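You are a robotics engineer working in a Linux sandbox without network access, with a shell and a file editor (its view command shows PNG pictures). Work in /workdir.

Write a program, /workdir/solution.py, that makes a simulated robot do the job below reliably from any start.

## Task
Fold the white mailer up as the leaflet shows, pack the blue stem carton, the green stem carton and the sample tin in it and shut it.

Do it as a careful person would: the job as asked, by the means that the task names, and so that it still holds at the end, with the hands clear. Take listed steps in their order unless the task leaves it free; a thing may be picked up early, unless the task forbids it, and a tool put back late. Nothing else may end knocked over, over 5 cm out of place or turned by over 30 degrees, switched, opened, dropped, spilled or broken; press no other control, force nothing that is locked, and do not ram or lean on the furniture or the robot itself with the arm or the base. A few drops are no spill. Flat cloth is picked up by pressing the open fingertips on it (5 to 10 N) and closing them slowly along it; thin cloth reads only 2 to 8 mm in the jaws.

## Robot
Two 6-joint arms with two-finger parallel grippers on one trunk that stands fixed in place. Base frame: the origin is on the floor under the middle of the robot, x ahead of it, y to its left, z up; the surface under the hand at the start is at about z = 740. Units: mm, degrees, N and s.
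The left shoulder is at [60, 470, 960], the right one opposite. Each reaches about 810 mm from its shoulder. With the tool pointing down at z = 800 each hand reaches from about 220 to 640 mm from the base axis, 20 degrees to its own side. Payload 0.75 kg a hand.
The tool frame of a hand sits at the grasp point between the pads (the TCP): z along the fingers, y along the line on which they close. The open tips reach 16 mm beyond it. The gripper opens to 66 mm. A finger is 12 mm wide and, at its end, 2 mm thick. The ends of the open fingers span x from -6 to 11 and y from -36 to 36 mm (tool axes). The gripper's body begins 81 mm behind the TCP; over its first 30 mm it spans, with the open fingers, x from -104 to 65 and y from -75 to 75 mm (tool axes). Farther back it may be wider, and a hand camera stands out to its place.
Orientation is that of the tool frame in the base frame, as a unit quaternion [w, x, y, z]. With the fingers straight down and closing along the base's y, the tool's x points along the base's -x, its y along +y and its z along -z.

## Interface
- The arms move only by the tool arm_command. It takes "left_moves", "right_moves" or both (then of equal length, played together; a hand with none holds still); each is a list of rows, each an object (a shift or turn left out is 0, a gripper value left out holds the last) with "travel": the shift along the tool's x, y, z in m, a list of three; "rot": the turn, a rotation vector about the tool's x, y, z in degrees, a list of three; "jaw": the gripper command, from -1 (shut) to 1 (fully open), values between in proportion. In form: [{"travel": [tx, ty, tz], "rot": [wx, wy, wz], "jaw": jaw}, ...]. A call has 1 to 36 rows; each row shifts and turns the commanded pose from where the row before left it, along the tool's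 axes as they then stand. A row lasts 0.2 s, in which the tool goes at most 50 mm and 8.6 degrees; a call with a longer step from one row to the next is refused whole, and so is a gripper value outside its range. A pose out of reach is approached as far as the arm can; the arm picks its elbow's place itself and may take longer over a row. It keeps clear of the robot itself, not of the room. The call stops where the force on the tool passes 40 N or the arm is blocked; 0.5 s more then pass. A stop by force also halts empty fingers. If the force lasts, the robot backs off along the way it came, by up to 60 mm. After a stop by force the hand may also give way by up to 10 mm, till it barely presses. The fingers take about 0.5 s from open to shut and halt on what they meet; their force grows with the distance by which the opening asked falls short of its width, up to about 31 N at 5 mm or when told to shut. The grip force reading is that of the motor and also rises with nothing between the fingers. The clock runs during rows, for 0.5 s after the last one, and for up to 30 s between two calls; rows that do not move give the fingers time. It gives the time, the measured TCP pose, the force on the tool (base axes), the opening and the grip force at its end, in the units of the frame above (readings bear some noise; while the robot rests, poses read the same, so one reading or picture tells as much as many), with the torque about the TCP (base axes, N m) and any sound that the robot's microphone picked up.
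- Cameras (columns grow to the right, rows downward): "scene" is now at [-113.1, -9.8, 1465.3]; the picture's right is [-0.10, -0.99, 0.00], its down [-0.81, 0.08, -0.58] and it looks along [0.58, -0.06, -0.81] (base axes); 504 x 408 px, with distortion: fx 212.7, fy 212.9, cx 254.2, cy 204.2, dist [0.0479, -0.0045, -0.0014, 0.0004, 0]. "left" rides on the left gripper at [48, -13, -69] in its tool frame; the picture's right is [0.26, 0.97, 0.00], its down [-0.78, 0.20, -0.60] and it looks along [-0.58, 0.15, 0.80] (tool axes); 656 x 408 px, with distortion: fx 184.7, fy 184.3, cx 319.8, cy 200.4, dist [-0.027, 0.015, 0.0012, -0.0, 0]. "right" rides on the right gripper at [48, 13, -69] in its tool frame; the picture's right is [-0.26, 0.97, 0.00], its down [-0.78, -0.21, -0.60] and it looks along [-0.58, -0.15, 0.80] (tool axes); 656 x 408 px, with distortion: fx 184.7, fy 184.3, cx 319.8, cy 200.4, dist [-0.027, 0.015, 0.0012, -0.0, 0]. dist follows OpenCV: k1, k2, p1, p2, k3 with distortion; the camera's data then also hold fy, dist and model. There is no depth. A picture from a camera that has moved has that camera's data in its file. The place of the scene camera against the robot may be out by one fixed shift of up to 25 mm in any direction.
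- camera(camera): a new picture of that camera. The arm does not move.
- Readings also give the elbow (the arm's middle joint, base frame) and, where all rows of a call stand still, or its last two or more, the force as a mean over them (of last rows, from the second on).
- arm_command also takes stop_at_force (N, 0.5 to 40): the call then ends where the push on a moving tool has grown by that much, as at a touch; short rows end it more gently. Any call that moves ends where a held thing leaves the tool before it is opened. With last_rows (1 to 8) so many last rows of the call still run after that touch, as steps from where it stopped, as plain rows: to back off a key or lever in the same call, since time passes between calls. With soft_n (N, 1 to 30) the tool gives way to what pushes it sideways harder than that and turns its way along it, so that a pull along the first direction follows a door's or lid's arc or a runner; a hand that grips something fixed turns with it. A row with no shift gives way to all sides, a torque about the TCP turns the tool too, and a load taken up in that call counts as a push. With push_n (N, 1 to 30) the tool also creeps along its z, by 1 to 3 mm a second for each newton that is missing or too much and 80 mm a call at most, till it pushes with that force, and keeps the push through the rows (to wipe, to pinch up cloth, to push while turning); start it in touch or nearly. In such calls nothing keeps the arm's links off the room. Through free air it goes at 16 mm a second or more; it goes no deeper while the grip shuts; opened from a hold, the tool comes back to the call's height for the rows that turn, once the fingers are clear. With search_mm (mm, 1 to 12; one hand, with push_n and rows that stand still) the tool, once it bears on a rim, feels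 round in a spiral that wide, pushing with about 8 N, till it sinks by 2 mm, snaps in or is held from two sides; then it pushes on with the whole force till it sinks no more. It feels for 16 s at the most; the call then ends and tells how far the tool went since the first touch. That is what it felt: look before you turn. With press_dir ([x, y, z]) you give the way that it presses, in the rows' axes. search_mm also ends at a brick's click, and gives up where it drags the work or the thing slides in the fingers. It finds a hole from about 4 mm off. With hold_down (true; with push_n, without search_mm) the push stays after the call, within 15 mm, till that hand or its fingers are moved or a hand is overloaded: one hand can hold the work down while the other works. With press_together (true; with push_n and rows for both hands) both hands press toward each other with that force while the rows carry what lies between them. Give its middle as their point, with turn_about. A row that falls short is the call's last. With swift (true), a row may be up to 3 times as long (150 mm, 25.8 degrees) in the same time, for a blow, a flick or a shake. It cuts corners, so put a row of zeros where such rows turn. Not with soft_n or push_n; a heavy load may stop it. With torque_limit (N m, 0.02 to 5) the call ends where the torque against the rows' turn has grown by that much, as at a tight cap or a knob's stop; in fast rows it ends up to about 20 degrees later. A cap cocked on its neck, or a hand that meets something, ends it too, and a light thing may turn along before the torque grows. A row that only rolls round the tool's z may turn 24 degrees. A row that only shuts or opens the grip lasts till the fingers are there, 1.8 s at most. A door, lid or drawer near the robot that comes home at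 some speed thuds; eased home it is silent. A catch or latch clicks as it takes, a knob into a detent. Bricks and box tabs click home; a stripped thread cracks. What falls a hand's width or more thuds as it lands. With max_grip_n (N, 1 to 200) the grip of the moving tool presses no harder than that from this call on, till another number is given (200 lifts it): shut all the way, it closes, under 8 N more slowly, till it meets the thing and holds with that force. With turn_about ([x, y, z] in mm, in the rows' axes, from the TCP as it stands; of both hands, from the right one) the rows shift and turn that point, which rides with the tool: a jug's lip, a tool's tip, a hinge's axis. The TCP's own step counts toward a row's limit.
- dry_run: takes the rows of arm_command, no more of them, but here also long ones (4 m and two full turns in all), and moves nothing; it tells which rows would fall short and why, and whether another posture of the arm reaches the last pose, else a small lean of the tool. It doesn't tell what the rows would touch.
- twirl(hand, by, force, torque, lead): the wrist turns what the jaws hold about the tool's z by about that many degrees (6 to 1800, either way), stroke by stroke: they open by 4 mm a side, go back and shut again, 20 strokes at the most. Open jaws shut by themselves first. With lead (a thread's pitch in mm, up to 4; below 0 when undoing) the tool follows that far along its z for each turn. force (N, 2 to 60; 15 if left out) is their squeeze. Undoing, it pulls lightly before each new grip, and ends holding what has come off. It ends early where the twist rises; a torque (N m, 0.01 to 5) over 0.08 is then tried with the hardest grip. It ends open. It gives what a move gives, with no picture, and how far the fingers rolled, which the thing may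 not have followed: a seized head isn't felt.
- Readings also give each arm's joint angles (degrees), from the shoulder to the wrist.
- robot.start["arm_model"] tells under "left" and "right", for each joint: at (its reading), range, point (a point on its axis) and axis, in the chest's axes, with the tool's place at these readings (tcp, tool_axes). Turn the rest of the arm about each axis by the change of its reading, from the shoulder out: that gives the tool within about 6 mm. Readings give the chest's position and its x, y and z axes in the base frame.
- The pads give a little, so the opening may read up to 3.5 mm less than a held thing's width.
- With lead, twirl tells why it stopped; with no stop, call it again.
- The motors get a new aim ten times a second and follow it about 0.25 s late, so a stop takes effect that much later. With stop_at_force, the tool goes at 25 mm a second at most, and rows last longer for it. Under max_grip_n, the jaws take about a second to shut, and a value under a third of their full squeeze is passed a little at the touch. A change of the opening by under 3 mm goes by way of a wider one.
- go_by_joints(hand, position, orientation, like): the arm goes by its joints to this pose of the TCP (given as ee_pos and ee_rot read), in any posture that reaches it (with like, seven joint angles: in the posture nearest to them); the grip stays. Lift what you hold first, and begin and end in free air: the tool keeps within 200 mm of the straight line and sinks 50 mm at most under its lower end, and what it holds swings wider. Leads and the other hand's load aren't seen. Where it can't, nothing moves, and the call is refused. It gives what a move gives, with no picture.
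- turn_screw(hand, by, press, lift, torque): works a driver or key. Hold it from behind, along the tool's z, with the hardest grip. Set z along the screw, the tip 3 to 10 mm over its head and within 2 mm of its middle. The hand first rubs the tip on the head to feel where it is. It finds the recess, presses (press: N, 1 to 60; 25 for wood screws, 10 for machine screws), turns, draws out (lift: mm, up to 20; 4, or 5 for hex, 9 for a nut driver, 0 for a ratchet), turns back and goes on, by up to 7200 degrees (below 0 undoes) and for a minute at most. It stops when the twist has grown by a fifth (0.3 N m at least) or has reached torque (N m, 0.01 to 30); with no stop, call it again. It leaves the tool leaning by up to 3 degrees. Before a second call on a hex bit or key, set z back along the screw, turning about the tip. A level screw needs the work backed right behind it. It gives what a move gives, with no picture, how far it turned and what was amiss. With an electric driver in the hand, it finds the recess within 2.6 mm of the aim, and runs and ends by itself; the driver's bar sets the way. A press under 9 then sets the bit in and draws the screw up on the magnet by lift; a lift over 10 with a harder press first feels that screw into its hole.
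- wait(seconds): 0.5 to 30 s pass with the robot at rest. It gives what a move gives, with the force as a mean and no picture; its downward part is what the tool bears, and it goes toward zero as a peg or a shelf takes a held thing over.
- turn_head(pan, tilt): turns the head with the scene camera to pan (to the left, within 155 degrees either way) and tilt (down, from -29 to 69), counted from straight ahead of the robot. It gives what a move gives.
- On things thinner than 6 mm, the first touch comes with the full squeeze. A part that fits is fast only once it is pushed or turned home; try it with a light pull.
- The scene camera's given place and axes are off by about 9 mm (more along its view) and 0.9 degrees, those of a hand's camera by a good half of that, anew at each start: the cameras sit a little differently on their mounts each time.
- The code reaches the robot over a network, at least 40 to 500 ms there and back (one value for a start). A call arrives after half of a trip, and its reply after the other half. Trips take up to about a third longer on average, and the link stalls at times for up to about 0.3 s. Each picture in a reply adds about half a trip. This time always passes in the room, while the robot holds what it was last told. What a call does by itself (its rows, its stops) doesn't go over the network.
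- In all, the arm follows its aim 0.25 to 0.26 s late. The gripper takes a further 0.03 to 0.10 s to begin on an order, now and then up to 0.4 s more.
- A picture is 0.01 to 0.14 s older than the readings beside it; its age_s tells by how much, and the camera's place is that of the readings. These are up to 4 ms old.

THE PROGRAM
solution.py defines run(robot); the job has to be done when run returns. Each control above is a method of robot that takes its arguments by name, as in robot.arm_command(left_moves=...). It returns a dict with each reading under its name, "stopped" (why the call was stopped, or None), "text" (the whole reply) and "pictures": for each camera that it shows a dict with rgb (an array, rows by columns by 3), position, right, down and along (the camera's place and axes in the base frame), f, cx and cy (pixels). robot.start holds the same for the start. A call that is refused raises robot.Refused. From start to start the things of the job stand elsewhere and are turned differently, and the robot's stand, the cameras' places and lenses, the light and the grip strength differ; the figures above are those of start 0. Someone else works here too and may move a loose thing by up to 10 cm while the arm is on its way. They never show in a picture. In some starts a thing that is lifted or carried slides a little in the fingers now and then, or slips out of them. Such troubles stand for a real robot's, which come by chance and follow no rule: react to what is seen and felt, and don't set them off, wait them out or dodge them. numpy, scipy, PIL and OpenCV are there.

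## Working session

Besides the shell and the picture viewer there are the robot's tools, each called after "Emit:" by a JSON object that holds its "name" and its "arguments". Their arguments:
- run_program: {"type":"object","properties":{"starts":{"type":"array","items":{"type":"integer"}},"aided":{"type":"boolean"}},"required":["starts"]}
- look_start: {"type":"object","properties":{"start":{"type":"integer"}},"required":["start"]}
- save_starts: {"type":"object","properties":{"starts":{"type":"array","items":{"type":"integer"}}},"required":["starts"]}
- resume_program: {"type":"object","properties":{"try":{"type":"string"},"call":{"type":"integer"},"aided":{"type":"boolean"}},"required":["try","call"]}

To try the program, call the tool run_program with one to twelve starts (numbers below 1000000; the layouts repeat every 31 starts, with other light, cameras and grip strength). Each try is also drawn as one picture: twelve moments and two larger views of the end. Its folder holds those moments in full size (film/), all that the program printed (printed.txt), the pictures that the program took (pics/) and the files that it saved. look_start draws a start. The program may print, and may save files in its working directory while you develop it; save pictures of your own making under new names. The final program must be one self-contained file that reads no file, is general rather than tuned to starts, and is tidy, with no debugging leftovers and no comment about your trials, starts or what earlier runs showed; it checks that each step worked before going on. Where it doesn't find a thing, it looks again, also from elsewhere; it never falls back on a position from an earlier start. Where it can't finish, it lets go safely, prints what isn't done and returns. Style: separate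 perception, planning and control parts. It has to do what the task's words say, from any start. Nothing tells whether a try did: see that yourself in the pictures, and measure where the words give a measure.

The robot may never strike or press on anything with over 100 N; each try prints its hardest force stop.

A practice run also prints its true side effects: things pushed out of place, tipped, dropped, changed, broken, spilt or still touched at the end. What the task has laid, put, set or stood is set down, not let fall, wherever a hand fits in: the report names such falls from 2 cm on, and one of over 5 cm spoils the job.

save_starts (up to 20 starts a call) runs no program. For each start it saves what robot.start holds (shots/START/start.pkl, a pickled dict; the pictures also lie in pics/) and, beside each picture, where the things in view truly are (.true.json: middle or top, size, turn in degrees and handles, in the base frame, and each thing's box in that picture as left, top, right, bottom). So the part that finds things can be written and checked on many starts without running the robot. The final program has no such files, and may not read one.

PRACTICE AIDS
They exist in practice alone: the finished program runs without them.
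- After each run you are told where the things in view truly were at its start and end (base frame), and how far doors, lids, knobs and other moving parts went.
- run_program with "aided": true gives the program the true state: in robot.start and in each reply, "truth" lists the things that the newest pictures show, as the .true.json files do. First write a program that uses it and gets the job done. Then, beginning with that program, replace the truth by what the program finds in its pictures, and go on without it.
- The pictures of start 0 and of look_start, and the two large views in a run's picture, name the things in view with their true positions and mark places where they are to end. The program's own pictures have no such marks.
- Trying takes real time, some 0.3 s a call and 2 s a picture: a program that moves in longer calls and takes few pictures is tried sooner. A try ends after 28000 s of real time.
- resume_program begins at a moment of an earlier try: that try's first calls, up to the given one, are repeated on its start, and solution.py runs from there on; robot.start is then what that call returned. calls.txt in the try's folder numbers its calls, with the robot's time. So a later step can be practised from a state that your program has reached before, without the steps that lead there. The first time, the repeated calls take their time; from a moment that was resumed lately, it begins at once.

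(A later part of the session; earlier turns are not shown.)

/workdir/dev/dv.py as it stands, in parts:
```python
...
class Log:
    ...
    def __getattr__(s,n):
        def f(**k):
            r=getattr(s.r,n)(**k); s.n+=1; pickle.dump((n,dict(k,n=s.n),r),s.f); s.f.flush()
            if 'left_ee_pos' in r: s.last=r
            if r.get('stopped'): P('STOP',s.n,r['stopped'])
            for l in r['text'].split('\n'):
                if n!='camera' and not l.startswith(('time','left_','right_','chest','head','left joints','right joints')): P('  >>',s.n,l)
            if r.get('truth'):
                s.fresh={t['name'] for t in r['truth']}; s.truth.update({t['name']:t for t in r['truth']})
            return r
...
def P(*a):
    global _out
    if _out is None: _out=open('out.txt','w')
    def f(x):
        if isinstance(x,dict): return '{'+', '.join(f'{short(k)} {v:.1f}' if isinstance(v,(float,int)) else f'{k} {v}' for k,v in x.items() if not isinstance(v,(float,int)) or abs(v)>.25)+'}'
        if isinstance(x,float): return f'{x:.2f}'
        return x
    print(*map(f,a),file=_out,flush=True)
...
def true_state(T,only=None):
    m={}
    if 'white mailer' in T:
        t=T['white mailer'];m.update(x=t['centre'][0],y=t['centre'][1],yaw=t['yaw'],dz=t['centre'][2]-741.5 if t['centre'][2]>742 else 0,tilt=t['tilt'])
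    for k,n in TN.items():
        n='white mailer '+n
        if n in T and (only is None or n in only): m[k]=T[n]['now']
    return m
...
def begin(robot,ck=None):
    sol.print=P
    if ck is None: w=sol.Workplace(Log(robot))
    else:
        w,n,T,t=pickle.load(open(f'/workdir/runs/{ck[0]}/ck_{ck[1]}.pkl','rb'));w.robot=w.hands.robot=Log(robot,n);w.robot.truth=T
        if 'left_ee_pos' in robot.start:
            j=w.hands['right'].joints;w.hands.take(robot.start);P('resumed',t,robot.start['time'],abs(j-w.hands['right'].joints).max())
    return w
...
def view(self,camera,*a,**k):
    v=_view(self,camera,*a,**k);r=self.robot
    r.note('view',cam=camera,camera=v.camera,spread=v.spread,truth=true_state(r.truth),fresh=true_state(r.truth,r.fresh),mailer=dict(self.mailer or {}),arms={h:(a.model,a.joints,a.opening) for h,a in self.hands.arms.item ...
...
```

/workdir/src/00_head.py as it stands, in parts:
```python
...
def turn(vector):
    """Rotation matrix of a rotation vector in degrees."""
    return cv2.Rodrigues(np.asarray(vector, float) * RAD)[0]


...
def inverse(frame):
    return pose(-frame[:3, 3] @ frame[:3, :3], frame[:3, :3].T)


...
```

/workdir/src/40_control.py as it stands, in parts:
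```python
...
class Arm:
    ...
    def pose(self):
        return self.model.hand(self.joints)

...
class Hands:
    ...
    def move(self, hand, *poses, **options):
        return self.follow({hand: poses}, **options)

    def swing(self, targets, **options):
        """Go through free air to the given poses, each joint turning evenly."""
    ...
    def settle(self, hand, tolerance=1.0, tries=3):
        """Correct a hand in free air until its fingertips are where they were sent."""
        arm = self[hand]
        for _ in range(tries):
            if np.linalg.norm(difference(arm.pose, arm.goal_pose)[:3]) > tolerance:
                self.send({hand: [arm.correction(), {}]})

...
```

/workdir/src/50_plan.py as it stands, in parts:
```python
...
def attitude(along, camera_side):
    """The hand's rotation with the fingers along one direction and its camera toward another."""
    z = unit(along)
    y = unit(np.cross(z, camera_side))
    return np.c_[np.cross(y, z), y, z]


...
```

```bash
cd /workdir; ./o | grep -vE '^(left|right) [01]' | tail -n +7
```

```text
scene 0.98 [7.07 0.9  6.25 0.14 0.92 0.79] {x 390.1, y -99.8, z 741.5, yaw -96.9}
67  t 150.50 {x 390.0, y -103.0, yaw -97.0}
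CHECKPOINT  009_start14 67
[[ 0.13 -0.    0.78  0.19  0.29  0.4 ]
 [-0.17  0.43 -0.05 -0.22 -0.24 -0.18]]
[[ 0.06  0.19  0.68  0.25  0.28  0.24]
 [-0.18  0.39 -0.14  0.02 -0.28 -0.37]]
     left tip [-19.7  -1.1   7.5] goal [-20.  -0.   8.] F [-10. -10.   5.] w 0.00
     left tip [-19.3  -0.3   8.2] goal [-20.  -0.   8.] F [-6. -6.  4.] w 0.00
     left tip [-20.7  -1.5   2.3] goal [-20.   -0.    1.5] F [ 4.  4. 21.] w 0.00
variant 20 0 4 {x 390.6, y -99.0, z 741.5, yaw -97.0, Router -0.5}
77  t 166.00 {x 390.0, y -103.0, yaw -97.0}
    [249.3  -2.8  -1.3] [0.0, -0.0, -0.0]
    [241.9  -0.9  -1.4] [0.0, -0.0, -0.0]
    [241.8  -1.   -0.4] [0.0, 0.4, 0.5]
    [241.4  -1.    3. ] [0.0, 1.8, 2.0]
    [240.  -1.  11.] [-0.0, 5.3, 5.8]
    [254.5   0.8  25.2] [0.0, 1.1, 1.1]
variant 20 15 4 {x 390.4, y -98.3, z 741.5, yaw -96.6, Router 0.7, Rinner 1.0}
89  t 180.20 {x 390.0, y -103.0, yaw -97.0, Rtop 1.1, Rinner 1.1}
    [246.8  -0.3  -1. ] [0.0, 1.1, 1.1]
STOP 94 stopped in row 3 (right hand): the force on the tool passed its limit at 40 N (the readings are from after the stop); the commanded pose is now the measured one
  >> 94 stops so far: 1, the hardest at 40 N
  >> 94 stopped in row 3 (right hand): the force on the tool passed its limit at 40 N (the readings are from after the stop); the commanded pose is now the measured one
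    [246.6  -0.5  -1. ] [0.0, 1.1, 1.1]
  >> 95 stops so far: 1, the hardest at 40 N
    [232.3   5.4   2.6] [0.0, 1.1, 1.1]
  >> 96 stops so far: 1, the hardest at 40 N
    [229.7   5.7   6.6] [0.0, 1.1, 1.1]
  >> 97 stops so far: 1, the hardest at 40 N
    [227.4   5.4  14.2] [0.0, 1.1, 1.1]
  >> 98 stops so far: 1, the hardest at 40 N
    [253.1   1.4  23.9] [0.0, 1.1, 1.1]
  >> 99 stops so far: 1, the hardest at 40 N
variant 20 30 4 {x 390.2, y -98.8, z 741.5, yaw -96.6, Router 0.8, Rinner 1.2}
100  t 193.70 {x 391.0, y -103.0, yaw -97.0, Rtop 1.1, Rinner 1.1}
  >> 101 stops so far: 1, the hardest at 40 N
  >> 102 stops so far: 1, the hardest at 40 N
  >> 103 stops so far: 1, the hardest at 40 N
  >> 104 stops so far: 1, the hardest at 40 N
STOP 105 stopped in row 3 (right hand): the force on the tool passed its limit at 44 N (the readings are from after the stop); the commanded pose is now the measured one
  >> 105 stops so far: 2, the hardest at 44 N
  >> 105 stopped in row 3 (right hand): the force on the tool passed its limit at 44 N (the readings are from after the stop); the commanded pose is now the measured one
    [243.1   4.9  -0.1] [0.0, 1.1, 1.1]
STOP 106 stopped in row 6 (right hand): the force on the tool passed its limit at 53 N (the readings are from after the stop); the commanded pose is now the measured one
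  >> 106 stops so far: 3, the hardest at 53 N
  >> 106 stopped in row 6 (right hand): the force on the tool passed its limit at 53 N (the readings are from after the stop); the commanded pose is now the measured one
    [242.4   6.3  -0.7] [0.0, 1.1, 1.1]
STOP 107 stopped in row 7 (right hand): the force on the tool passed its limit at 40 N (the readings are from after the stop); the commanded pose is now the measured one
  >> 107 stops so far: 4, the hardest at 53 N
  >> 107 stopped in row 7 (right hand): the force on the tool passed its limit at 40 N (the readings are from after the stop); the commanded pose is now the measured one
    [240.5   6.7   0. ] [0.0, 1.1, 1.1]
  >> 108 stops so far: 4, the hardest at 53 N
    [231.3   5.3   0.6] [0.0, 1.1, 1.1]
  >> 109 stops so far: 4, the hardest at 53 N
    [227.4   6.2   9.1] [0.0, 1.1, 1.1]
  >> 110 stops so far: 4, the hardest at 53 N
    [252.3   2.9  18.2] [0.0, 1.1, 1.1]
  >> 111 stops so far: 4, the hardest at 53 N
variant 10 42 4 {x 390.6, y -99.0, z 741.5, yaw -96.6, Router 0.5, Rinner 1.8}
112  t 209.80 {x 391.0, y -103.0, yaw -97.0, Rtop 1.1, Rinner 1.1}
  >> 113 stops so far: 4, the hardest at 53 N
  >> 114 stops so far: 4, the hardest at 53 N
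  >> 115 stops so far: 4, the hardest at 53 N
  >> 116 stops so far: 4, the hardest at 53 N
STOP 117 stopped in row 3 (right hand): the force on the tool passed its limit at 40 N (the readings are from after the stop); the commanded pose is now the measured one
  >> 117 stops so far: 5, the hardest at 53 N
  >> 117 stopped in row 3 (right hand): the force on the tool passed its limit at 40 N (the readings are from after the stop); the commanded pose is now the measured one
    [235.2   1.8   0.3] [0.0, 1.1, 1.1]
  >> 118 stops so far: 5, the hardest at 53 N
    [230.6   6.6  -0.4] [0.0, 1.1, 1.1]
  >> 119 stops so far: 5, the hardest at 53 N
    [223.2   3.6   0. ] [0.0, 1.1, 1.1]
  >> 120 stops so far: 5, the hardest at 53 N
    [220.6   3.2   3.1] [0.0, 1.1, 1.1]
  >> 121 stops so far: 5, the hardest at 53 N
    [217.6   2.9  10.7] [0.0, 1.1, 1.1]
  >> 122 stops so far: 5, the hardest at 53 N
    [242.    3.2  21.4] [0.0, 1.1, 1.1]
  >> 123 stops so far: 5, the hardest at 53 N
variant 0 0 4 {x 391.5, y -98.9, z 741.5, yaw -96.8, Router -0.3, Rinner 2.1}
124  t 225.50 {x 391.0, y -103.0, yaw -97.0, Rtop 1.1, Rinner 1.1}
  >> 125 stops so far: 5, the hardest at 53 N
  >> 126 stops so far: 5, the hardest at 53 N
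  >> 127 stops so far: 5, the hardest at 53 N
  >> 128 stops so far: 5, the hardest at 53 N
  >> 129 stops so far: 5, the hardest at 53 N
    [228.9  -0.2  -1.2] [0.0, 1.1, 1.1]
  >> 130 stops so far: 5, the hardest at 53 N
    [221.1   0.2  -1.2] [-0.0, 0.9, 1.0]
  >> 131 stops so far: 5, the hardest at 53 N
    [215.5   1.9   6. ] [0.2, 0.7, 0.8]
  >> 132 stops so far: 5, the hardest at 53 N
    [213.6   1.8   9.5] [0.2, 0.7, 0.8]
  >> 133 stops so far: 5, the hardest at 53 N
    [210.4   2.   17.7] [0.2, 0.7, 0.8]
  >> 134 stops so far: 5, the hardest at 53 N
    [233.    2.5  28.4] [0.2, 0.7, 0.8]
  >> 135 stops so far: 5, the hardest at 53 N
variant 0 -15 4 {x 392.2, y -95.2, z 741.5, yaw -96.9, Rinner 2.2}
136  t 239.50 {x 392.0, y -98.0, yaw -98.0, Rtop 0.7, Rinner 0.8}
  >> 137 stops so far: 5, the hardest at 53 N
  >> 138 stops so far: 5, the hardest at 53 N
  >> 139 stops so far: 5, the hardest at 53 N
  >> 140 stops so far: 5, the hardest at 53 N
  >> 141 stops so far: 5, the hardest at 53 N
    [230.4  -1.2  -1.2] [0.2, 0.7, 0.8]
  >> 142 stops so far: 5, the hardest at 53 N
    [220.5   0.5  -1. ] [-0.0, 0.6, 0.7]
  >> 143 stops so far: 5, the hardest at 53 N
    [214.9   2.2   5.3] [0.1, 0.5, 0.6]
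  >> 144 stops so far: 5, the hardest at 53 N
    [213.7   2.3   9. ] [0.1, 0.5, 0.6]
  >> 145 stops so far: 5, the hardest at 53 N
    [210.4   2.8  16.5] [0.1, 0.5, 0.6]
  >> 146 stops so far: 5, the hardest at 53 N
    [236.    2.5  28.2] [0.1, 0.5, 0.6]
  >> 147 stops so far: 5, the hardest at 53 N
variant 0 15 4 {x 393.3, y -91.1, z 741.5, yaw -97.2, Router -0.7, Rinner 1.9}
148  t 254.40 {x 393.0, y -95.0, yaw -98.0, Rtop 0.5, Rinner 0.6}
  >> 149 stops so far: 5, the hardest at 53 N
  >> 150 stops so far: 5, the hardest at 53 N
  >> 151 stops so far: 5, the hardest at 53 N
  >> 152 stops so far: 5, the hardest at 53 N
  >> 153 stops so far: 5, the hardest at 53 N
    [232.   -1.5  -1.2] [0.1, 0.5, 0.6]
  >> 154 stops so far: 5, the hardest at 53 N
    [224.5   1.6  -1.1] [0.1, 0.5, 0.6]
  >> 155 stops so far: 5, the hardest at 53 N
    [216.3   3.3   5. ] [0.3, 0.5, 0.6]
  >> 156 stops so far: 5, the hardest at 53 N
    [214.1   3.3   8.9] [0.3, 0.5, 0.6]
  >> 157 stops so far: 5, the hardest at 53 N
    [211.4   2.8  16.2] [0.3, 0.5, 0.6]
  >> 158 stops so far: 5, the hardest at 53 N
    [236.7   0.9  26.1] [0.3, 0.5, 0.6]
  >> 159 stops so far: 5, the hardest at 53 N
variant 20 0 8 {x 394.4, y -88.5, z 741.5, yaw -97.6, Router -0.8, Rinner 1.5}
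160  t 268.60 {x 394.0, y -92.0, yaw -98.0, Router 0.3, Rtop 0.5, Rinner 0.6}
  >> 161 stops so far: 5, the hardest at 53 N
  >> 162 stops so far: 5, the hardest at 53 N
  >> 163 stops so far: 5, the hardest at 53 N
  >> 164 stops so far: 5, the hardest at 53 N
    [249.2  -0.3  -1.4] [0.3, 0.5, 0.6]
  >> 165 stops so far: 5, the hardest at 53 N
    [234.9   1.4  -0.9] [-0.0, 0.3, 0.5]
  >> 166 stops so far: 5, the hardest at 53 N
    [230.3   3.7   6.1] [0.1, 0.3, 0.4]
  >> 167 stops so far: 5, the hardest at 53 N
    [228.8   3.3   8.2] [0.1, 0.3, 0.4]
  >> 168 stops so far: 5, the hardest at 53 N
    [226.4   3.9  17.2] [0.1, 0.3, 0.4]
  >> 169 stops so far: 5, the hardest at 53 N
    [252.9   4.2  29.2] [0.1, 0.3, 0.4]
  >> 170 stops so far: 5, the hardest at 53 N
variant 20 20 8 {x 396.0, y -80.6, z 741.5, yaw -97.9, Router -1.1, Rinner 1.2}
171  t 281.90 {x 397.0, y -83.0, yaw -99.0, Rtop 0.3, Rinner 0.4}
  >> 172 stops so far: 5, the hardest at 53 N
  >> 173 stops so far: 5, the hardest at 53 N
  >> 174 stops so far: 5, the hardest at 53 N
  >> 175 stops so far: 5, the hardest at 53 N
  >> 176 stops so far: 5, the hardest at 53 N
    [246.6   2.7  -0.7] [0.1, 0.3, 0.4]
STOP 177 stopped in row 3 (right hand): the force on the tool passed its limit at 40 N (the readings are from after the stop); the commanded pose is now the measured one
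  >> 177 stops so far: 6, the hardest at 53 N
  >> 177 stopped in row 3 (right hand): the force on the tool passed its limit at 40 N (the readings are from after the stop); the commanded pose is now the measured one
    [246.3   2.7  -0.6] [0.1, 0.3, 0.4]
  >> 178 stops so far: 6, the hardest at 53 N
    [227.5   6.6   1.2] [0.1, 0.3, 0.4]
  >> 179 stops so far: 6, the hardest at 53 N
    [225.4   5.6   5. ] [0.1, 0.3, 0.4]
  >> 180 stops so far: 6, the hardest at 53 N
    [223.4   4.7  12.5] [0.1, 0.3, 0.4]
  >> 181 stops so far: 6, the hardest at 53 N
    [251.3   3.8  22.7] [0.1, 0.3, 0.4]
  >> 182 stops so far: 6, the hardest at 53 N
variant 10 42 8 {x 396.2, y -79.1, z 741.5, yaw -98.0, Router -1.1, Rinner 0.9}
183  t 297.20 {x 397.0, y -83.0, yaw -99.0, Rtop 0.3, Rinner 0.4}
  >> 184 stops so far: 6, the hardest at 53 N
  >> 185 stops so far: 6, the hardest at 53 N
  >> 186 stops so far: 6, the hardest at 53 N
  >> 187 stops so far: 6, the hardest at 53 N
  >> 188 stops so far: 6, the hardest at 53 N
    [235.8   2.1  -0.8] [0.1, 0.3, 0.4]
STOP 189 stopped in row 3 (right hand): the force on the tool passed its limit at 44 N (the readings are from after the stop); the commanded pose is now the measured one
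  >> 189 stops so far: 7, the hardest at 53 N
  >> 189 stopped in row 3 (right hand): the force on the tool passed its limit at 44 N (the readings are from after the stop); the commanded pose is now the measured one
    [234.8   1.8   0.6] [0.1, 0.3, 0.4]
  >> 190 stops so far: 7, the hardest at 53 N
    [218.4   6.   -0.6] [-0.0, 0.2, 0.3]
  >> 191 stops so far: 7, the hardest at 53 N
    [216.3   7.6   3.2] [0.0, 0.2, 0.3]
  >> 192 stops so far: 7, the hardest at 53 N
    [213.7   3.6  10. ] [0.0, 0.2, 0.3]
  >> 193 stops so far: 7, the hardest at 53 N
    [242.2   3.4  20.5] [0.0, 0.2, 0.3]
13:52:22
```

```bash
cd /workdir; sed -i "s/'chest','head','left joints'/'chest','head','stop','left joints'/; s/P('STOP',s.n,r\['stopped'\])/P('STOP',s.n,r['stopped'][:95])/" dev/dv.py
cat > solution.py <<'E'
import sys; sys.path.insert(0,'/workdir/dev')
from dv import *
def run(robot):
    w=begin(robot,('009_start14',67)); H=w.hands
    B=w.mailer.frame
    RL=attitude((.6,.25,-1),(0,-1,0))
    H.swing({'left':B@pose((-20,0,60),RL)},opening=0)
    H.move('left',B@pose((-20,0,8),RL)); H.settle('left')
    H.move('left',B@pose((-20,0,1.5),RL),pace=3,push=-18*UP)
    H.swing({'right':B@pose((232,0,60),attitude(-UP,(0,-1,0)))},opening=0)
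    def ang(): 
        t=true_state(w.robot.truth); return [t['right '+k] for k in('outer','top','inner')]
    for op,tilt,over in [(20,15,3),(20,30,3),(14,42,3),(20,15,7),(20,30,7),(14,42,7),(14,42,12),(0,35,2)]:
        R=turn((0,tilt,0))@attitude(-UP,(0,-1,0))
        def at(x,z): return B@pose((x,0,z+2*np.sin(tilt*RAD)),R)@pose((0,op/2,0))
        H.move('right',at(235,25),opening=op)
        w.mailer=Fit([w.view('right')],w.mailer,{'x':5,'y':5,'yaw':2,'right outer':2,'right inner':2}).mailer; B=w.mailer.frame
        P('variant',op,tilt,over,w.mailer)
        H.move('right',at(228,6)); H.settle('right')
        H.move('right',at(228,-1.5),pace=3,push=-2*UP)
        o=[]
        def show(): o.extend([(inverse(B)@H['right'].pose@pose((0,-op/2,0)))[[0,2],3].round(1),ang()])
        show()
        H.move('right',at(220-over,-1.5),pace=3,push=-2*UP); show()
        for z in (2,6,14):
            H.move('right',at(220-over-z*.4,z),pace=2); show()
        H.move('right',at(220-over,2),at(235,2),at(235,25)); show(); P(*o)
E
```

```text
(no output)
```

Emit:
{"name": "resume_program", "arguments": {"try": "009_start14", "call": 67, "aided": true}}

```text
start 14: the program ran to its end; ended at 283 s after 105 calls; force stops 5, the hardest at 47 N; side effects: none; picture: runs/010_start14/film.png
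truly, at the start (base frame, mm): white mailer middle [390.0, -103.0, 741.0], turned -97.0 degrees; blue stem carton middle [433.0, 169.0, 749.0], turned 9.0 degrees; white mailer inside top [394.0, -104.0, 743.0], turned -97.0 degrees; green stem carton middle [411.0, -459.0, 749.0], turned -29.0 degrees; sample tin middle [474.0, -349.0, 748.0], turned -98.0 degrees; white mailer right inner wall middle [365.0, -291.0, 741.0], turned to 0.0 degrees (shut 90.0, open 0.0); white mailer right wall top middle [370.0, -257.0, 741.0], turned to 0.0 degrees (shut 90.0, open 0.0); white mailer right outer wall middle [374.0, -222.0, 741.0], turned to -0.0 degrees (shut 90.0, open 0.0); white mailer right front ear middle [292.0, -200.0, 741.0], turned to -0.0 degrees (shut 90.0, open 0.0); white mailer right back ear middle [459.0, -222.0, 741.0], turned to 0.0 degrees (shut 90.0, open 0.0); white mailer left front ear middle [321.0, 16.0, 741.0], turned to -0.0 degrees (shut 90.0, open 0.0); white mailer right lid wing middle [545.0, -225.0, 741.0], turned to 0.0 degrees (shut 90.0, open 0.0); white mailer left outer wall middle [405.0, 16.0, 741.0], turned to -0.0 degrees (shut 90.0, open 0.0); white mailer left wall top middle [410.0, 50.0, 741.0], turned to 0.0 degrees (shut 90.0, open 0.0); white mailer front wall middle [305.0, -92.0, 741.0], turned to 0.0 degrees (shut 90.0, open 0.0); white mailer back wall middle [475.0, -114.0, 741.0], turned to -0.0 degrees (shut 90.0, open 0.0)
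truly, at the end (base frame, mm): white mailer middle [395.0, -93.0, 742.0], turned -97.0 degrees; blue stem carton middle [433.0, 169.0, 749.0], turned 9.0 degrees; white mailer inside top [399.0, -94.0, 743.0], turned -97.0 degrees; green stem carton middle [411.0, -459.0, 749.0], turned -29.0 degrees; sample tin middle [474.0, -349.0, 748.0], turned -98.0 degrees; white mailer right inner wall middle [371.0, -281.0, 743.0], turned to 1.1 degrees (shut 90.0, open 0.0); white mailer front wall middle [310.0, -83.0, 742.0], turned to 0.0 degrees (shut 90.0, open 0.0); white mailer back wall middle [480.0, -104.0, 742.0], turned to -0.0 degrees (shut 90.0, open 0.0); white mailer right wall top middle [375.0, -247.0, 742.0], turned to 1.0 degrees (shut 90.0, open 0.0); white mailer left outer wall middle [410.0, 26.0, 742.0], turned to 0.1 degrees (shut 90.0, open 0.0); white mailer left front ear middle [325.0, 25.0, 742.0], turned to 0.1 degrees (shut 90.0, open 0.0); white mailer left back ear middle [492.0, 4.0, 742.0], turned to 0.1 degrees (shut 90.0, open 0.0); white mailer right outer wall middle [380.0, -212.0, 742.0], turned to 0.4 degrees (shut 90.0, open 0.0); white mailer left wall top middle [414.0, 60.0, 742.0], turned to -0.0 degrees (shut 90.0, open 0.0); white mailer right front ear middle [298.0, -191.0, 742.0], turned to 0.0 degrees (shut 90.0, open 0.0); white mailer right back ear middle [465.0, -212.0, 742.0], turned to 0.0 degrees (shut 90.0, open 0.0)
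truly, parts that move: white mailer right inner wall turns from 90 (shut) to 0 (open) degrees: 0 at the start, 0 to 4.1 on the way, 1.1 at the end; white mailer right wall top turns from 90 (shut) to 0 (open) degrees: 0 at the start, 0 to 4.3 on the way, 1 at the end; white mailer right outer wall turns from 90 (shut) to 0 (open) degrees: -0 at the start, -0 to 2 on the way, 0.4 at the end; white mailer right front ear turns from 90 (shut) to 0 (open) degrees: -0 at the start, -0 to -0 on the way, 0 at the end; white mailer right back ear turns from 90 (shut) to 0 (open) degrees: 0 at the start, 0 to 0 on the way, 0 at the end; white mailer left front ear turns from 90 (shut) to 0 (open) degrees: -0 at the start, -0 to 0.1 on the way, 0.1 at the end; white mailer right lid wing turns from 90 (shut) to 0 (open) degrees: 0 at the start, 0 to 0 on the way, 0 at the end; white mailer left outer wall turns from 90 (shut) to 0 (open) degrees: -0 at the start, -0 to 0.1 on the way, 0.1 at the end
```

```bash
cd /workdir; ./o
```

```text
== /workdir/runs/010_start14
resumed 150.50 150.50 0.01
variant 20 15 3 {x 389.9, y -99.5, z 741.5, yaw -96.8, Router 0.7}
[228.9  -0.8] [0.0, -0.0, -0.0] [218.9  -0.8] [0.0, -0.0, -0.0] [218.3   0.2] [0.5, -0.0, -0.0] [218.1   4.2] [1.9, 0.4, 0.2] [217.3  13. ] [2.0, 4.3, 4.1] [235.6  26.1] [0.5, 1.1, 1.1]
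variant 20 30 3 {x 390.1, y -99.3, z 741.5, yaw -96.8, Router 1.7, Rinner 0.6}
STOP 96 stopped in row 4 (right hand): the force on the tool passed its limit at 43 N (the readings are
[228.2  -0.5] [0.5, 1.1, 1.1] [226.4   0.5] [0.5, 1.1, 1.1] [216.4   7.7] [0.5, 1.1, 1.1] [213.9  11.7] [0.5, 1.1, 1.1] [211.   19.4] [0.5, 1.1, 1.1] [235.5  29.4] [0.5, 1.1, 1.1]
variant 14 42 3 {x 390.7, y -99.1, z 741.5, yaw -96.9, Router 1.1, Rinner 1.2}
STOP 108 stopped in row 4 (right hand): the force on the tool passed its limit at 40 N (the readings are
[227.7   0.1] [0.5, 1.1, 1.1] [225.9   0.4] [0.5, 1.1, 1.1] [216.9   8.6] [0.5, 1.1, 1.1] [214.6  12.4] [0.5, 1.1, 1.1] [212.7  18.1] [0.5, 1.1, 1.1] [236.   29.9] [0.5, 1.1, 1.1]
variant 20 15 7 {x 389.3, y -99.6, z 741.5, yaw -96.8, Router 1.6, Rinner 1.4}
[227.8  -0.7] [0.4, 1.1, 1.1] [216.9  -0.8] [0.4, 1.0, 1.1] [210.6   8.4] [0.6, 1.0, 1.1] [208.6  11.6] [0.6, 1.0, 1.1] [207.5  18.7] [0.6, 1.0, 1.1] [235.2  28.3] [0.6, 1.0, 1.1]
variant 20 30 7 {x 391.7, y -94.2, z 741.5, yaw -96.9, Router 0.3, Rinner 0.7}
STOP 132 stopped in row 5 (right hand): the force on the tool passed its limit at 47 N (the readings are
[229.2  -0.2] [0.6, 1.0, 1.1] [221.8   1. ] [0.6, 1.0, 1.1] [217.8   2.9] [0.6, 1.0, 1.1] [214.9  11.6] [0.6, 1.0, 1.1] [211.3  19.4] [0.6, 1.0, 1.1] [240.   29.9] [0.6, 1.0, 1.1]
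variant 14 42 7 {x 392.3, y -92.5, z 741.5, yaw -97.0, Rinner 0.3}
STOP 144 stopped in row 5 (right hand): the force on the tool passed its limit at 40 N (the readings are
[233.5  -0. ] [0.6, 1.0, 1.1] [231.2  -0. ] [0.6, 1.0, 1.1] [212.2   8.7] [0.6, 1.0, 1.1] [211.2  12.7] [0.6, 1.0, 1.1] [207.7  19.7] [0.6, 1.0, 1.1] [235.3  31.6] [0.6, 1.0, 1.1]
variant 14 42 12 {x 392.9, y -92.6, z 741.5, yaw -97.1, Router -0.3}
STOP 156 stopped in row 7 (right hand): the force on the tool passed its limit at 40 N (the readings are
[228.8   0.1] [0.6, 1.0, 1.1] [221.6   0.3] [0.6, 1.0, 1.1] [208.5   9.1] [0.4, 1.0, 1.1] [205.7  12.7] [0.4, 1.0, 1.1] [203.2  20.1] [0.4, 1.0, 1.1] [235.6  29.2] [0.4, 1.0, 1.1]
variant 0 35 2 {x 393.2, y -91.6, z 741.5, yaw -96.9, Router -0.5}
[227.3  -0.1] [0.4, 1.0, 1.1] [218.6  -0.1] [0.4, 1.0, 1.1] [217.3   8. ] [0.4, 1.0, 1.1] [215.2  11.8] [0.4, 1.0, 1.1] [212.   19.9] [0.4, 1.0, 1.1] [235.  31.] [0.4, 1.0, 1.1]
13:57:18
```

```bash
cd /workdir && ls && wc -l src/*.py dev/dv.py && cat src/00_head.py src/10_card.py src/20_arm.py
```

```text
ck
dev
o
pics
runs
shots
solution.py
src
start0
summ.py
   74 src/00_head.py
   93 src/10_card.py
  117 src/20_arm.py
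  322 src/30_vision.py
  183 src/40_control.py
   45 src/50_plan.py
   53 src/60_job.py
   77 dev/dv.py
  964 total
"""Fold the white mailer, pack two stem cartons and a tin in it, and shut it.

The file has five parts: models (the card and the arms), perception, control,
planning, and the job itself.  Lengths are in mm, angles in degrees, forces in N.
"""
import copy

import cv2
import numpy as np
from scipy.ndimage import gaussian_filter, gaussian_filter1d, map_coordinates
from scipy.spatial.transform import Rotation

TABLE_Z = 740.0
HANDS = ("left", "right")
X_AXIS, Y_AXIS, UP = np.eye(3)
RAD = np.pi / 180


class StepFailed(Exception):
    """A step of the job could not be done."""


def unit(v):
    v = np.asarray(v, float)
    return v / np.maximum(np.linalg.norm(v, axis=-1, keepdims=True), 1e-9)


def turn(vector):
    """Rotation matrix of a rotation vector in degrees."""
    return cv2.Rodrigues(np.asarray(vector, float) * RAD)[0]


def turn_vector(matrix):
    return Rotation.from_matrix(matrix).as_rotvec() / RAD


def pose(position=(0, 0, 0), rotation=np.eye(3)):
    result = np.eye(4)
    result[:3, :3], result[:3, 3] = rotation, position
    return result


def inverse(frame):
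    return pose(-frame[:3, 3] @ frame[:3, :3], frame[:3, :3].T)


def apply(frame, points):
    return np.asarray(points, float) @ frame[:3, :3].T + frame[:3, 3]


def nudged(frame, step):
    """The frame shifted by step[:3] and turned in place by step[3:]."""
    return pose(frame[:3, 3] + step[:3], turn(step[3:]) @ frame[:3, :3])


def difference(frame, other):
    """The step that nudges `other` onto `frame`."""
    return np.r_[frame[:3, 3] - other[:3, 3], turn_vector(frame[:3, :3] @ other[:3, :3].T)]


def shifted(frame, shift):
    return pose(frame[:3, 3] + shift, frame[:3, :3])


def heading(angle):
    return np.array([np.cos(angle * RAD), np.sin(angle * RAD), 0.0])


def wrapped(angle, period=360.0):
    return (angle + period / 2) % period - period / 2


def cuboid(xs, ys, zs):
    return np.array([(x, y, z) for x in xs for y in ys for z in zs], float)
# ======================================================================
# Models: the mailer
# ======================================================================
# The mailer's frame lies in the middle of its floor: x to the right, y toward
# the lid, z up.  Outlines and creases are given on the flat blank.

HALF_THICK = 1.5
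FLOOR_X, FLOOR_Y, WALL = 88.3, 54.0, 63.0
EAR_X, INNER_X, LID_X = 84.8, 81.6, 77.0
LID_LENGTH, TUCK_LENGTH, INNER_LENGTH = 105.3, 57.0, 61.8
SIDE = {"left": -1, "right": 1}


class Panel:
    """A rigid panel that turns about its crease with its parent; 90 is folded."""

    def __init__(self, parent, pivot, axis, outline):
        self.parent = parent
        self.pivot, self.axis = np.r_[pivot, 0.0], np.r_[axis, 0.0]
        outline = np.array(outline, float)
        anticlockwise = cv2.contourArea(outline.astype(np.float32), True) > 0
        self.outline = outline if anticlockwise else outline[::-1]
        hull = cv2.convexHull(self.outline.astype(np.float32))[:, 0].astype(float)
        self.normals = unit(np.roll(hull, -1, 0) - hull)[:, ::-1] * (1, -1)
        self.offsets = (self.normals * hull).sum(1)

    def outside_by(self, points):
        return (points[..., :2] @ self.normals.T - self.offsets).max(-1)


def build_panels():
    def both_halves(half):
        return half + [(-x, y) for x, y in reversed(half)]

    lid_y = FLOOR_Y + WALL
    tuck_y = lid_y + LID_LENGTH
    panels = {
        "floor": Panel(None, (0, 0), (0, 0), both_halves([(FLOOR_X, -FLOOR_Y), (FLOOR_X, FLOOR_Y)])),
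        "front": Panel("floor", (0, -FLOOR_Y), (-1, 0), both_halves(
            [(3.5, -107), (8.5, -111), (10.5, -117), (EAR_X, -117), (EAR_X, -FLOOR_Y)])),
        "back": Panel("floor", (0, FLOOR_Y), (1, 0), both_halves([(EAR_X, FLOOR_Y), (EAR_X, lid_y)])),
        "lid": Panel("back", (0, lid_y), (1, 0), both_halves([(LID_X, lid_y), (LID_X, tuck_y)])),
        "tuck": Panel("lid", (0, tuck_y), (1, 0), both_halves(
            [(73, tuck_y), (72.3, 262), (65.6, 273.6), (55, 279.2)])),
    }
    ear = [(EAR_X, 57.2), (131, 57.2), (135.1, 61), (135.1, 99.2), (110, 113.7), (EAR_X, 115.3)]
    wing = [(LID_X, 119), (88, 121.7), (100, 127.9), (111, 137.1), (122, 150.3), (131.2, 164),
            (131.2, 196.8), (LID_X, 215.4)]
    strips = [("outer", "floor", FLOOR_X, 55.6, 151.5, 55.6), ("top", "outer", 151.5, 51.8, 158.2, 51.6),
              ("inner", "top", 158.2, 51.6, 220.0, 48.7)]
    for side, sign in SIDE.items():
        axis = (0, -sign)
        for wall, way in (("front", -1), ("back", 1)):
            panels[f"{side} {wall} ear"] = Panel(wall, (sign * EAR_X, 0), axis, np.multiply(ear, (sign, way)))
        panels[f"{side} wing"] = Panel("lid", (sign * LID_X, 0), axis, np.multiply(wing, (sign, 1)))
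        for name, parent, x0, y0, x1, y1 in strips:
            outline = np.multiply([(x0, -y0), (x1, -y1), (x1, y1), (x0, y0)], (sign, 1))
            parent = parent if parent == "floor" else f"{side} {parent}"
            panels[f"{side} {name}"] = Panel(parent, (sign * x0, 0), axis, outline)
    return panels


PANELS = build_panels()
SLOTS = [np.array([(-2.3, -11.2), (-2.3, 11.2), (2.3, 11.2), (2.3, -11.2)]) + (x, y)
         for x in (-81.9, 81.9) for y in (-28.4, 28.4)]
PLACE = ("x", "y", "z", "roll", "pitch", "yaw")
CREASES = tuple(PANELS)[1:]
FREEDOMS = PLACE + CREASES


class Mailer(dict):
    """Where the mailer lies and how far each of its creases is folded."""

    def __init__(self, values=()):
        super().__init__(dict.fromkeys(FREEDOMS, 0.0), z=TABLE_Z + HALF_THICK)
        self.update(values)

    def changed(self, values):
        return Mailer({**self, **values})

    @property
    def frame(self):
        rotation = turn((self["roll"], self["pitch"], 0)) @ turn(UP * self["yaw"])
        return pose((self["x"], self["y"], self["z"]), rotation)

    def panel_frames(self):
        """For each panel, the map from the flat blank to the world."""
        frames = {"floor": self.frame}
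        for name in CREASES:
            panel = PANELS[name]
            rotation = turn(panel.axis * self[name])
            frames[name] = frames[panel.parent] @ pose(panel.pivot - rotation @ panel.pivot, rotation)
        return frames
# ======================================================================
# Models: the arms
# ======================================================================
# A hand's pose is that of its tool frame moved to the middle of the fingertips.

JOINT_AXES = np.array([UP, Y_AXIS, Y_AXIS, X_AXIS, Y_AXIS, X_AXIS])
LINKS = np.array([(0, 0, 0), (59.55, 0, 300), (200, 0, 0), (100, 0, 0), (69.74, 0, 0), (130, 0, 0)], float)
JOINT_RANGE = np.array([(-170, 170), (-100, 69), (-78, 86), (-170, 170), (-102, 123), (-172, 172)], float)
FLANGE_TO_TOOL = turn(Y_AXIS * 90)
TOOL_TO_TIP = pose((3.0, 0.0, 16.0))
FULL_OPENING = 66.0

FINGER_WEDGE = np.array([(x * half, y, z) for half, ys, z in ((4.9, (0, 1), 0), (18, (0, 22), -55))
                         for x in (-1, 1) for y in ys], float)
FINGER_ROOT = cuboid((-18, 26), (0, 29), (-97, -52))
HAND_BODY = [cuboid((-26, 32), (-75, 75), (-128, -97)), cuboid((-25, 25), (-30, 30), (-216, -128)),
             cuboid((-107, -25), (-24, 24), (-145, -97)), cuboid((35, 62), (-28, 28), (-112, -80))]


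def finger_blocks(opening):
    """Convex blocks of both fingers, in the hand's frame."""
    return [(block + (0, opening / 2, 0)) * (1, side, 1)
            for block in (FINGER_WEDGE, FINGER_ROOT) for side in (-1, 1)]


class ArmModel:
    """Kinematics of one arm, as its motors read it and as it truly is."""

    # Joint offsets, shift and lean of the base, link lengths, shift and turn of the camera.
    ERROR_SPREAD = np.array([1.5, 1.5, 1.5, 3, 1.5, 1.5, 3, 3, 3, .5, .5, 1, 1, 5, 5, 5, .5, .5, .5])

    def __init__(self, shoulder, camera_mount):
        self.shoulder = np.array(shoulder, float)
        self.camera_mount = camera_mount
        self.errors = np.zeros(len(self.ERROR_SPREAD))

    def chain(self, joints, errors=None):
        """The hand's pose, and a point on each joint's axis with the axis."""
        errors = self.errors if errors is None else errors
        point, rotation = self.shoulder + errors[6:9], turn((errors[9], errors[10], 0))
        stretch = (1, 1 + errors[11] / 306, 1 + errors[12] / 200, 1, 1, 1)
        points, axes = [], []
        for axis, link, angle, scale in zip(JOINT_AXES, LINKS, joints + errors[:6], stretch):
            points.append(point)
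            axes.append(rotation @ axis)
            rotation = rotation @ turn(axis * angle)
            point = point + rotation @ link * scale
        return pose(point, rotation @ FLANGE_TO_TOOL) @ TOOL_TO_TIP, np.array(points), np.array(axes)

    def hand(self, joints, errors=None):
        return self.chain(joints, errors)[0]

    def tool_as_read(self, joints):
        return self.hand(joints, 0 * self.errors) @ inverse(TOOL_TO_TIP)

    def mount(self, errors=None):
        return nudged(self.camera_mount, (self.errors if errors is None else errors)[13:])

    def camera(self, joints, errors=None):
        return self.hand(joints, errors) @ self.mount(errors)

    def jacobian(self, joints, errors=None):
        hand, points, axes = self.chain(joints, errors)
        return hand, np.r_[np.cross(axes, hand[:3, 3] - points).T * RAD, axes.T]

    def solve(self, target, joints, errors=None):
        """Joints near the given ones that put the hand at the target, or None."""
        for _ in range(40):
            hand, jacobian = self.jacobian(joints, errors)
            miss = difference(target, hand)
            if np.abs(miss).max() < 0.01:
                return joints
            step = np.linalg.solve(jacobian.T @ jacobian + 1e-4 * np.eye(6), jacobian.T @ miss)
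            joints = joints + step * min(1, 20 / np.abs(step).max())
        return None

    def posture(self, target):
        """The elbow-up joints for a hand pose, or None where it is out of reach."""
        flange = target[:3, :3] @ FLANGE_TO_TOOL.T
        wrist = (target @ inverse(TOOL_TO_TIP))[:3, 3] - flange @ LINKS[4:].sum(0) - self.shoulder
        upper, fore, span = np.linalg.norm(LINKS[1]), LINKS[2:4, 0].sum(), np.linalg.norm(wrist)
        if not 150 < span < upper + fore:
            return None
        rise = np.arcsin(wrist[2] / span)
        upper_rise = rise + np.arccos((upper ** 2 + span ** 2 - fore ** 2) / (2 * upper * span))
        fore_rise = rise - np.arccos((fore ** 2 + span ** 2 - upper ** 2) / (2 * fore * span))
        waist = np.arctan2(wrist[1], wrist[0]) / RAD
        shoulder = (np.arctan2(LINKS[1, 2], LINKS[1, 0]) - upper_rise) / RAD
        rest = (turn(UP * waist) @ turn(-Y_AXIS * fore_rise / RAD)).T @ flange
        wrist_joints = np.array([np.arctan2(rest[1, 0], -rest[2, 0]), np.arccos(np.clip(rest[0, 0], -1, 1)),
                                 np.arctan2(rest[0, 1], rest[0, 2])]) / RAD
        joints = self.solve(target, np.r_[waist, shoulder, -fore_rise / RAD - shoulder, wrist_joints] - self.errors[:6])
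        return joints if joints is not None and self.margin(joints) >= 0 else None

    @staticmethod
    def margin(joints):
        """How far the joints are from the ends of their ranges."""
        return min((joints - JOINT_RANGE[:, 0]).min(), (JOINT_RANGE[:, 1] - joints).min())

    def weight_torques(self, joints):
        """Torque (N m) of the arm's own weight about each joint."""
        hand, points, axes = self.chain(joints)
        masses = [(1, 0.8, 0.3 * points[1] + 0.7 * points[2]), (2, 0.8, (points[2] + points[3]) / 2),
                  (3, 0.32, (points[3] + points[4]) / 2), (4, 0.41, (points[4] + 2 * points[5]) / 3),
                  (5, 0.7, apply(hand, (-21, 0, -108)))]
        torques = np.zeros(6)
        for joint, mass, centre in masses:
            moments = np.cross(centre - points[:joint + 1], -UP * mass * 0.00981)
            torques[:joint + 1] += (moments * axes[:joint + 1]).sum(1)
        return torques

    def blocks(self, joints, opening):
        """Convex blocks of the fingers, the hand and the arm, in the world."""
        hand, points, _ = self.chain(joints)
        ball = 40 * np.r_[np.eye(3), -np.eye(3), unit(cuboid((-1, 1), (-1, 1), (-1, 1)))]
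        limbs = [np.r_[points[2] + ball, points[4] + ball], np.r_[points[1] + 1.8 * ball, points[2] + 1.8 * ball]]
        return [apply(hand, block) for block in finger_blocks(opening) + HAND_BODY] + limbs
```

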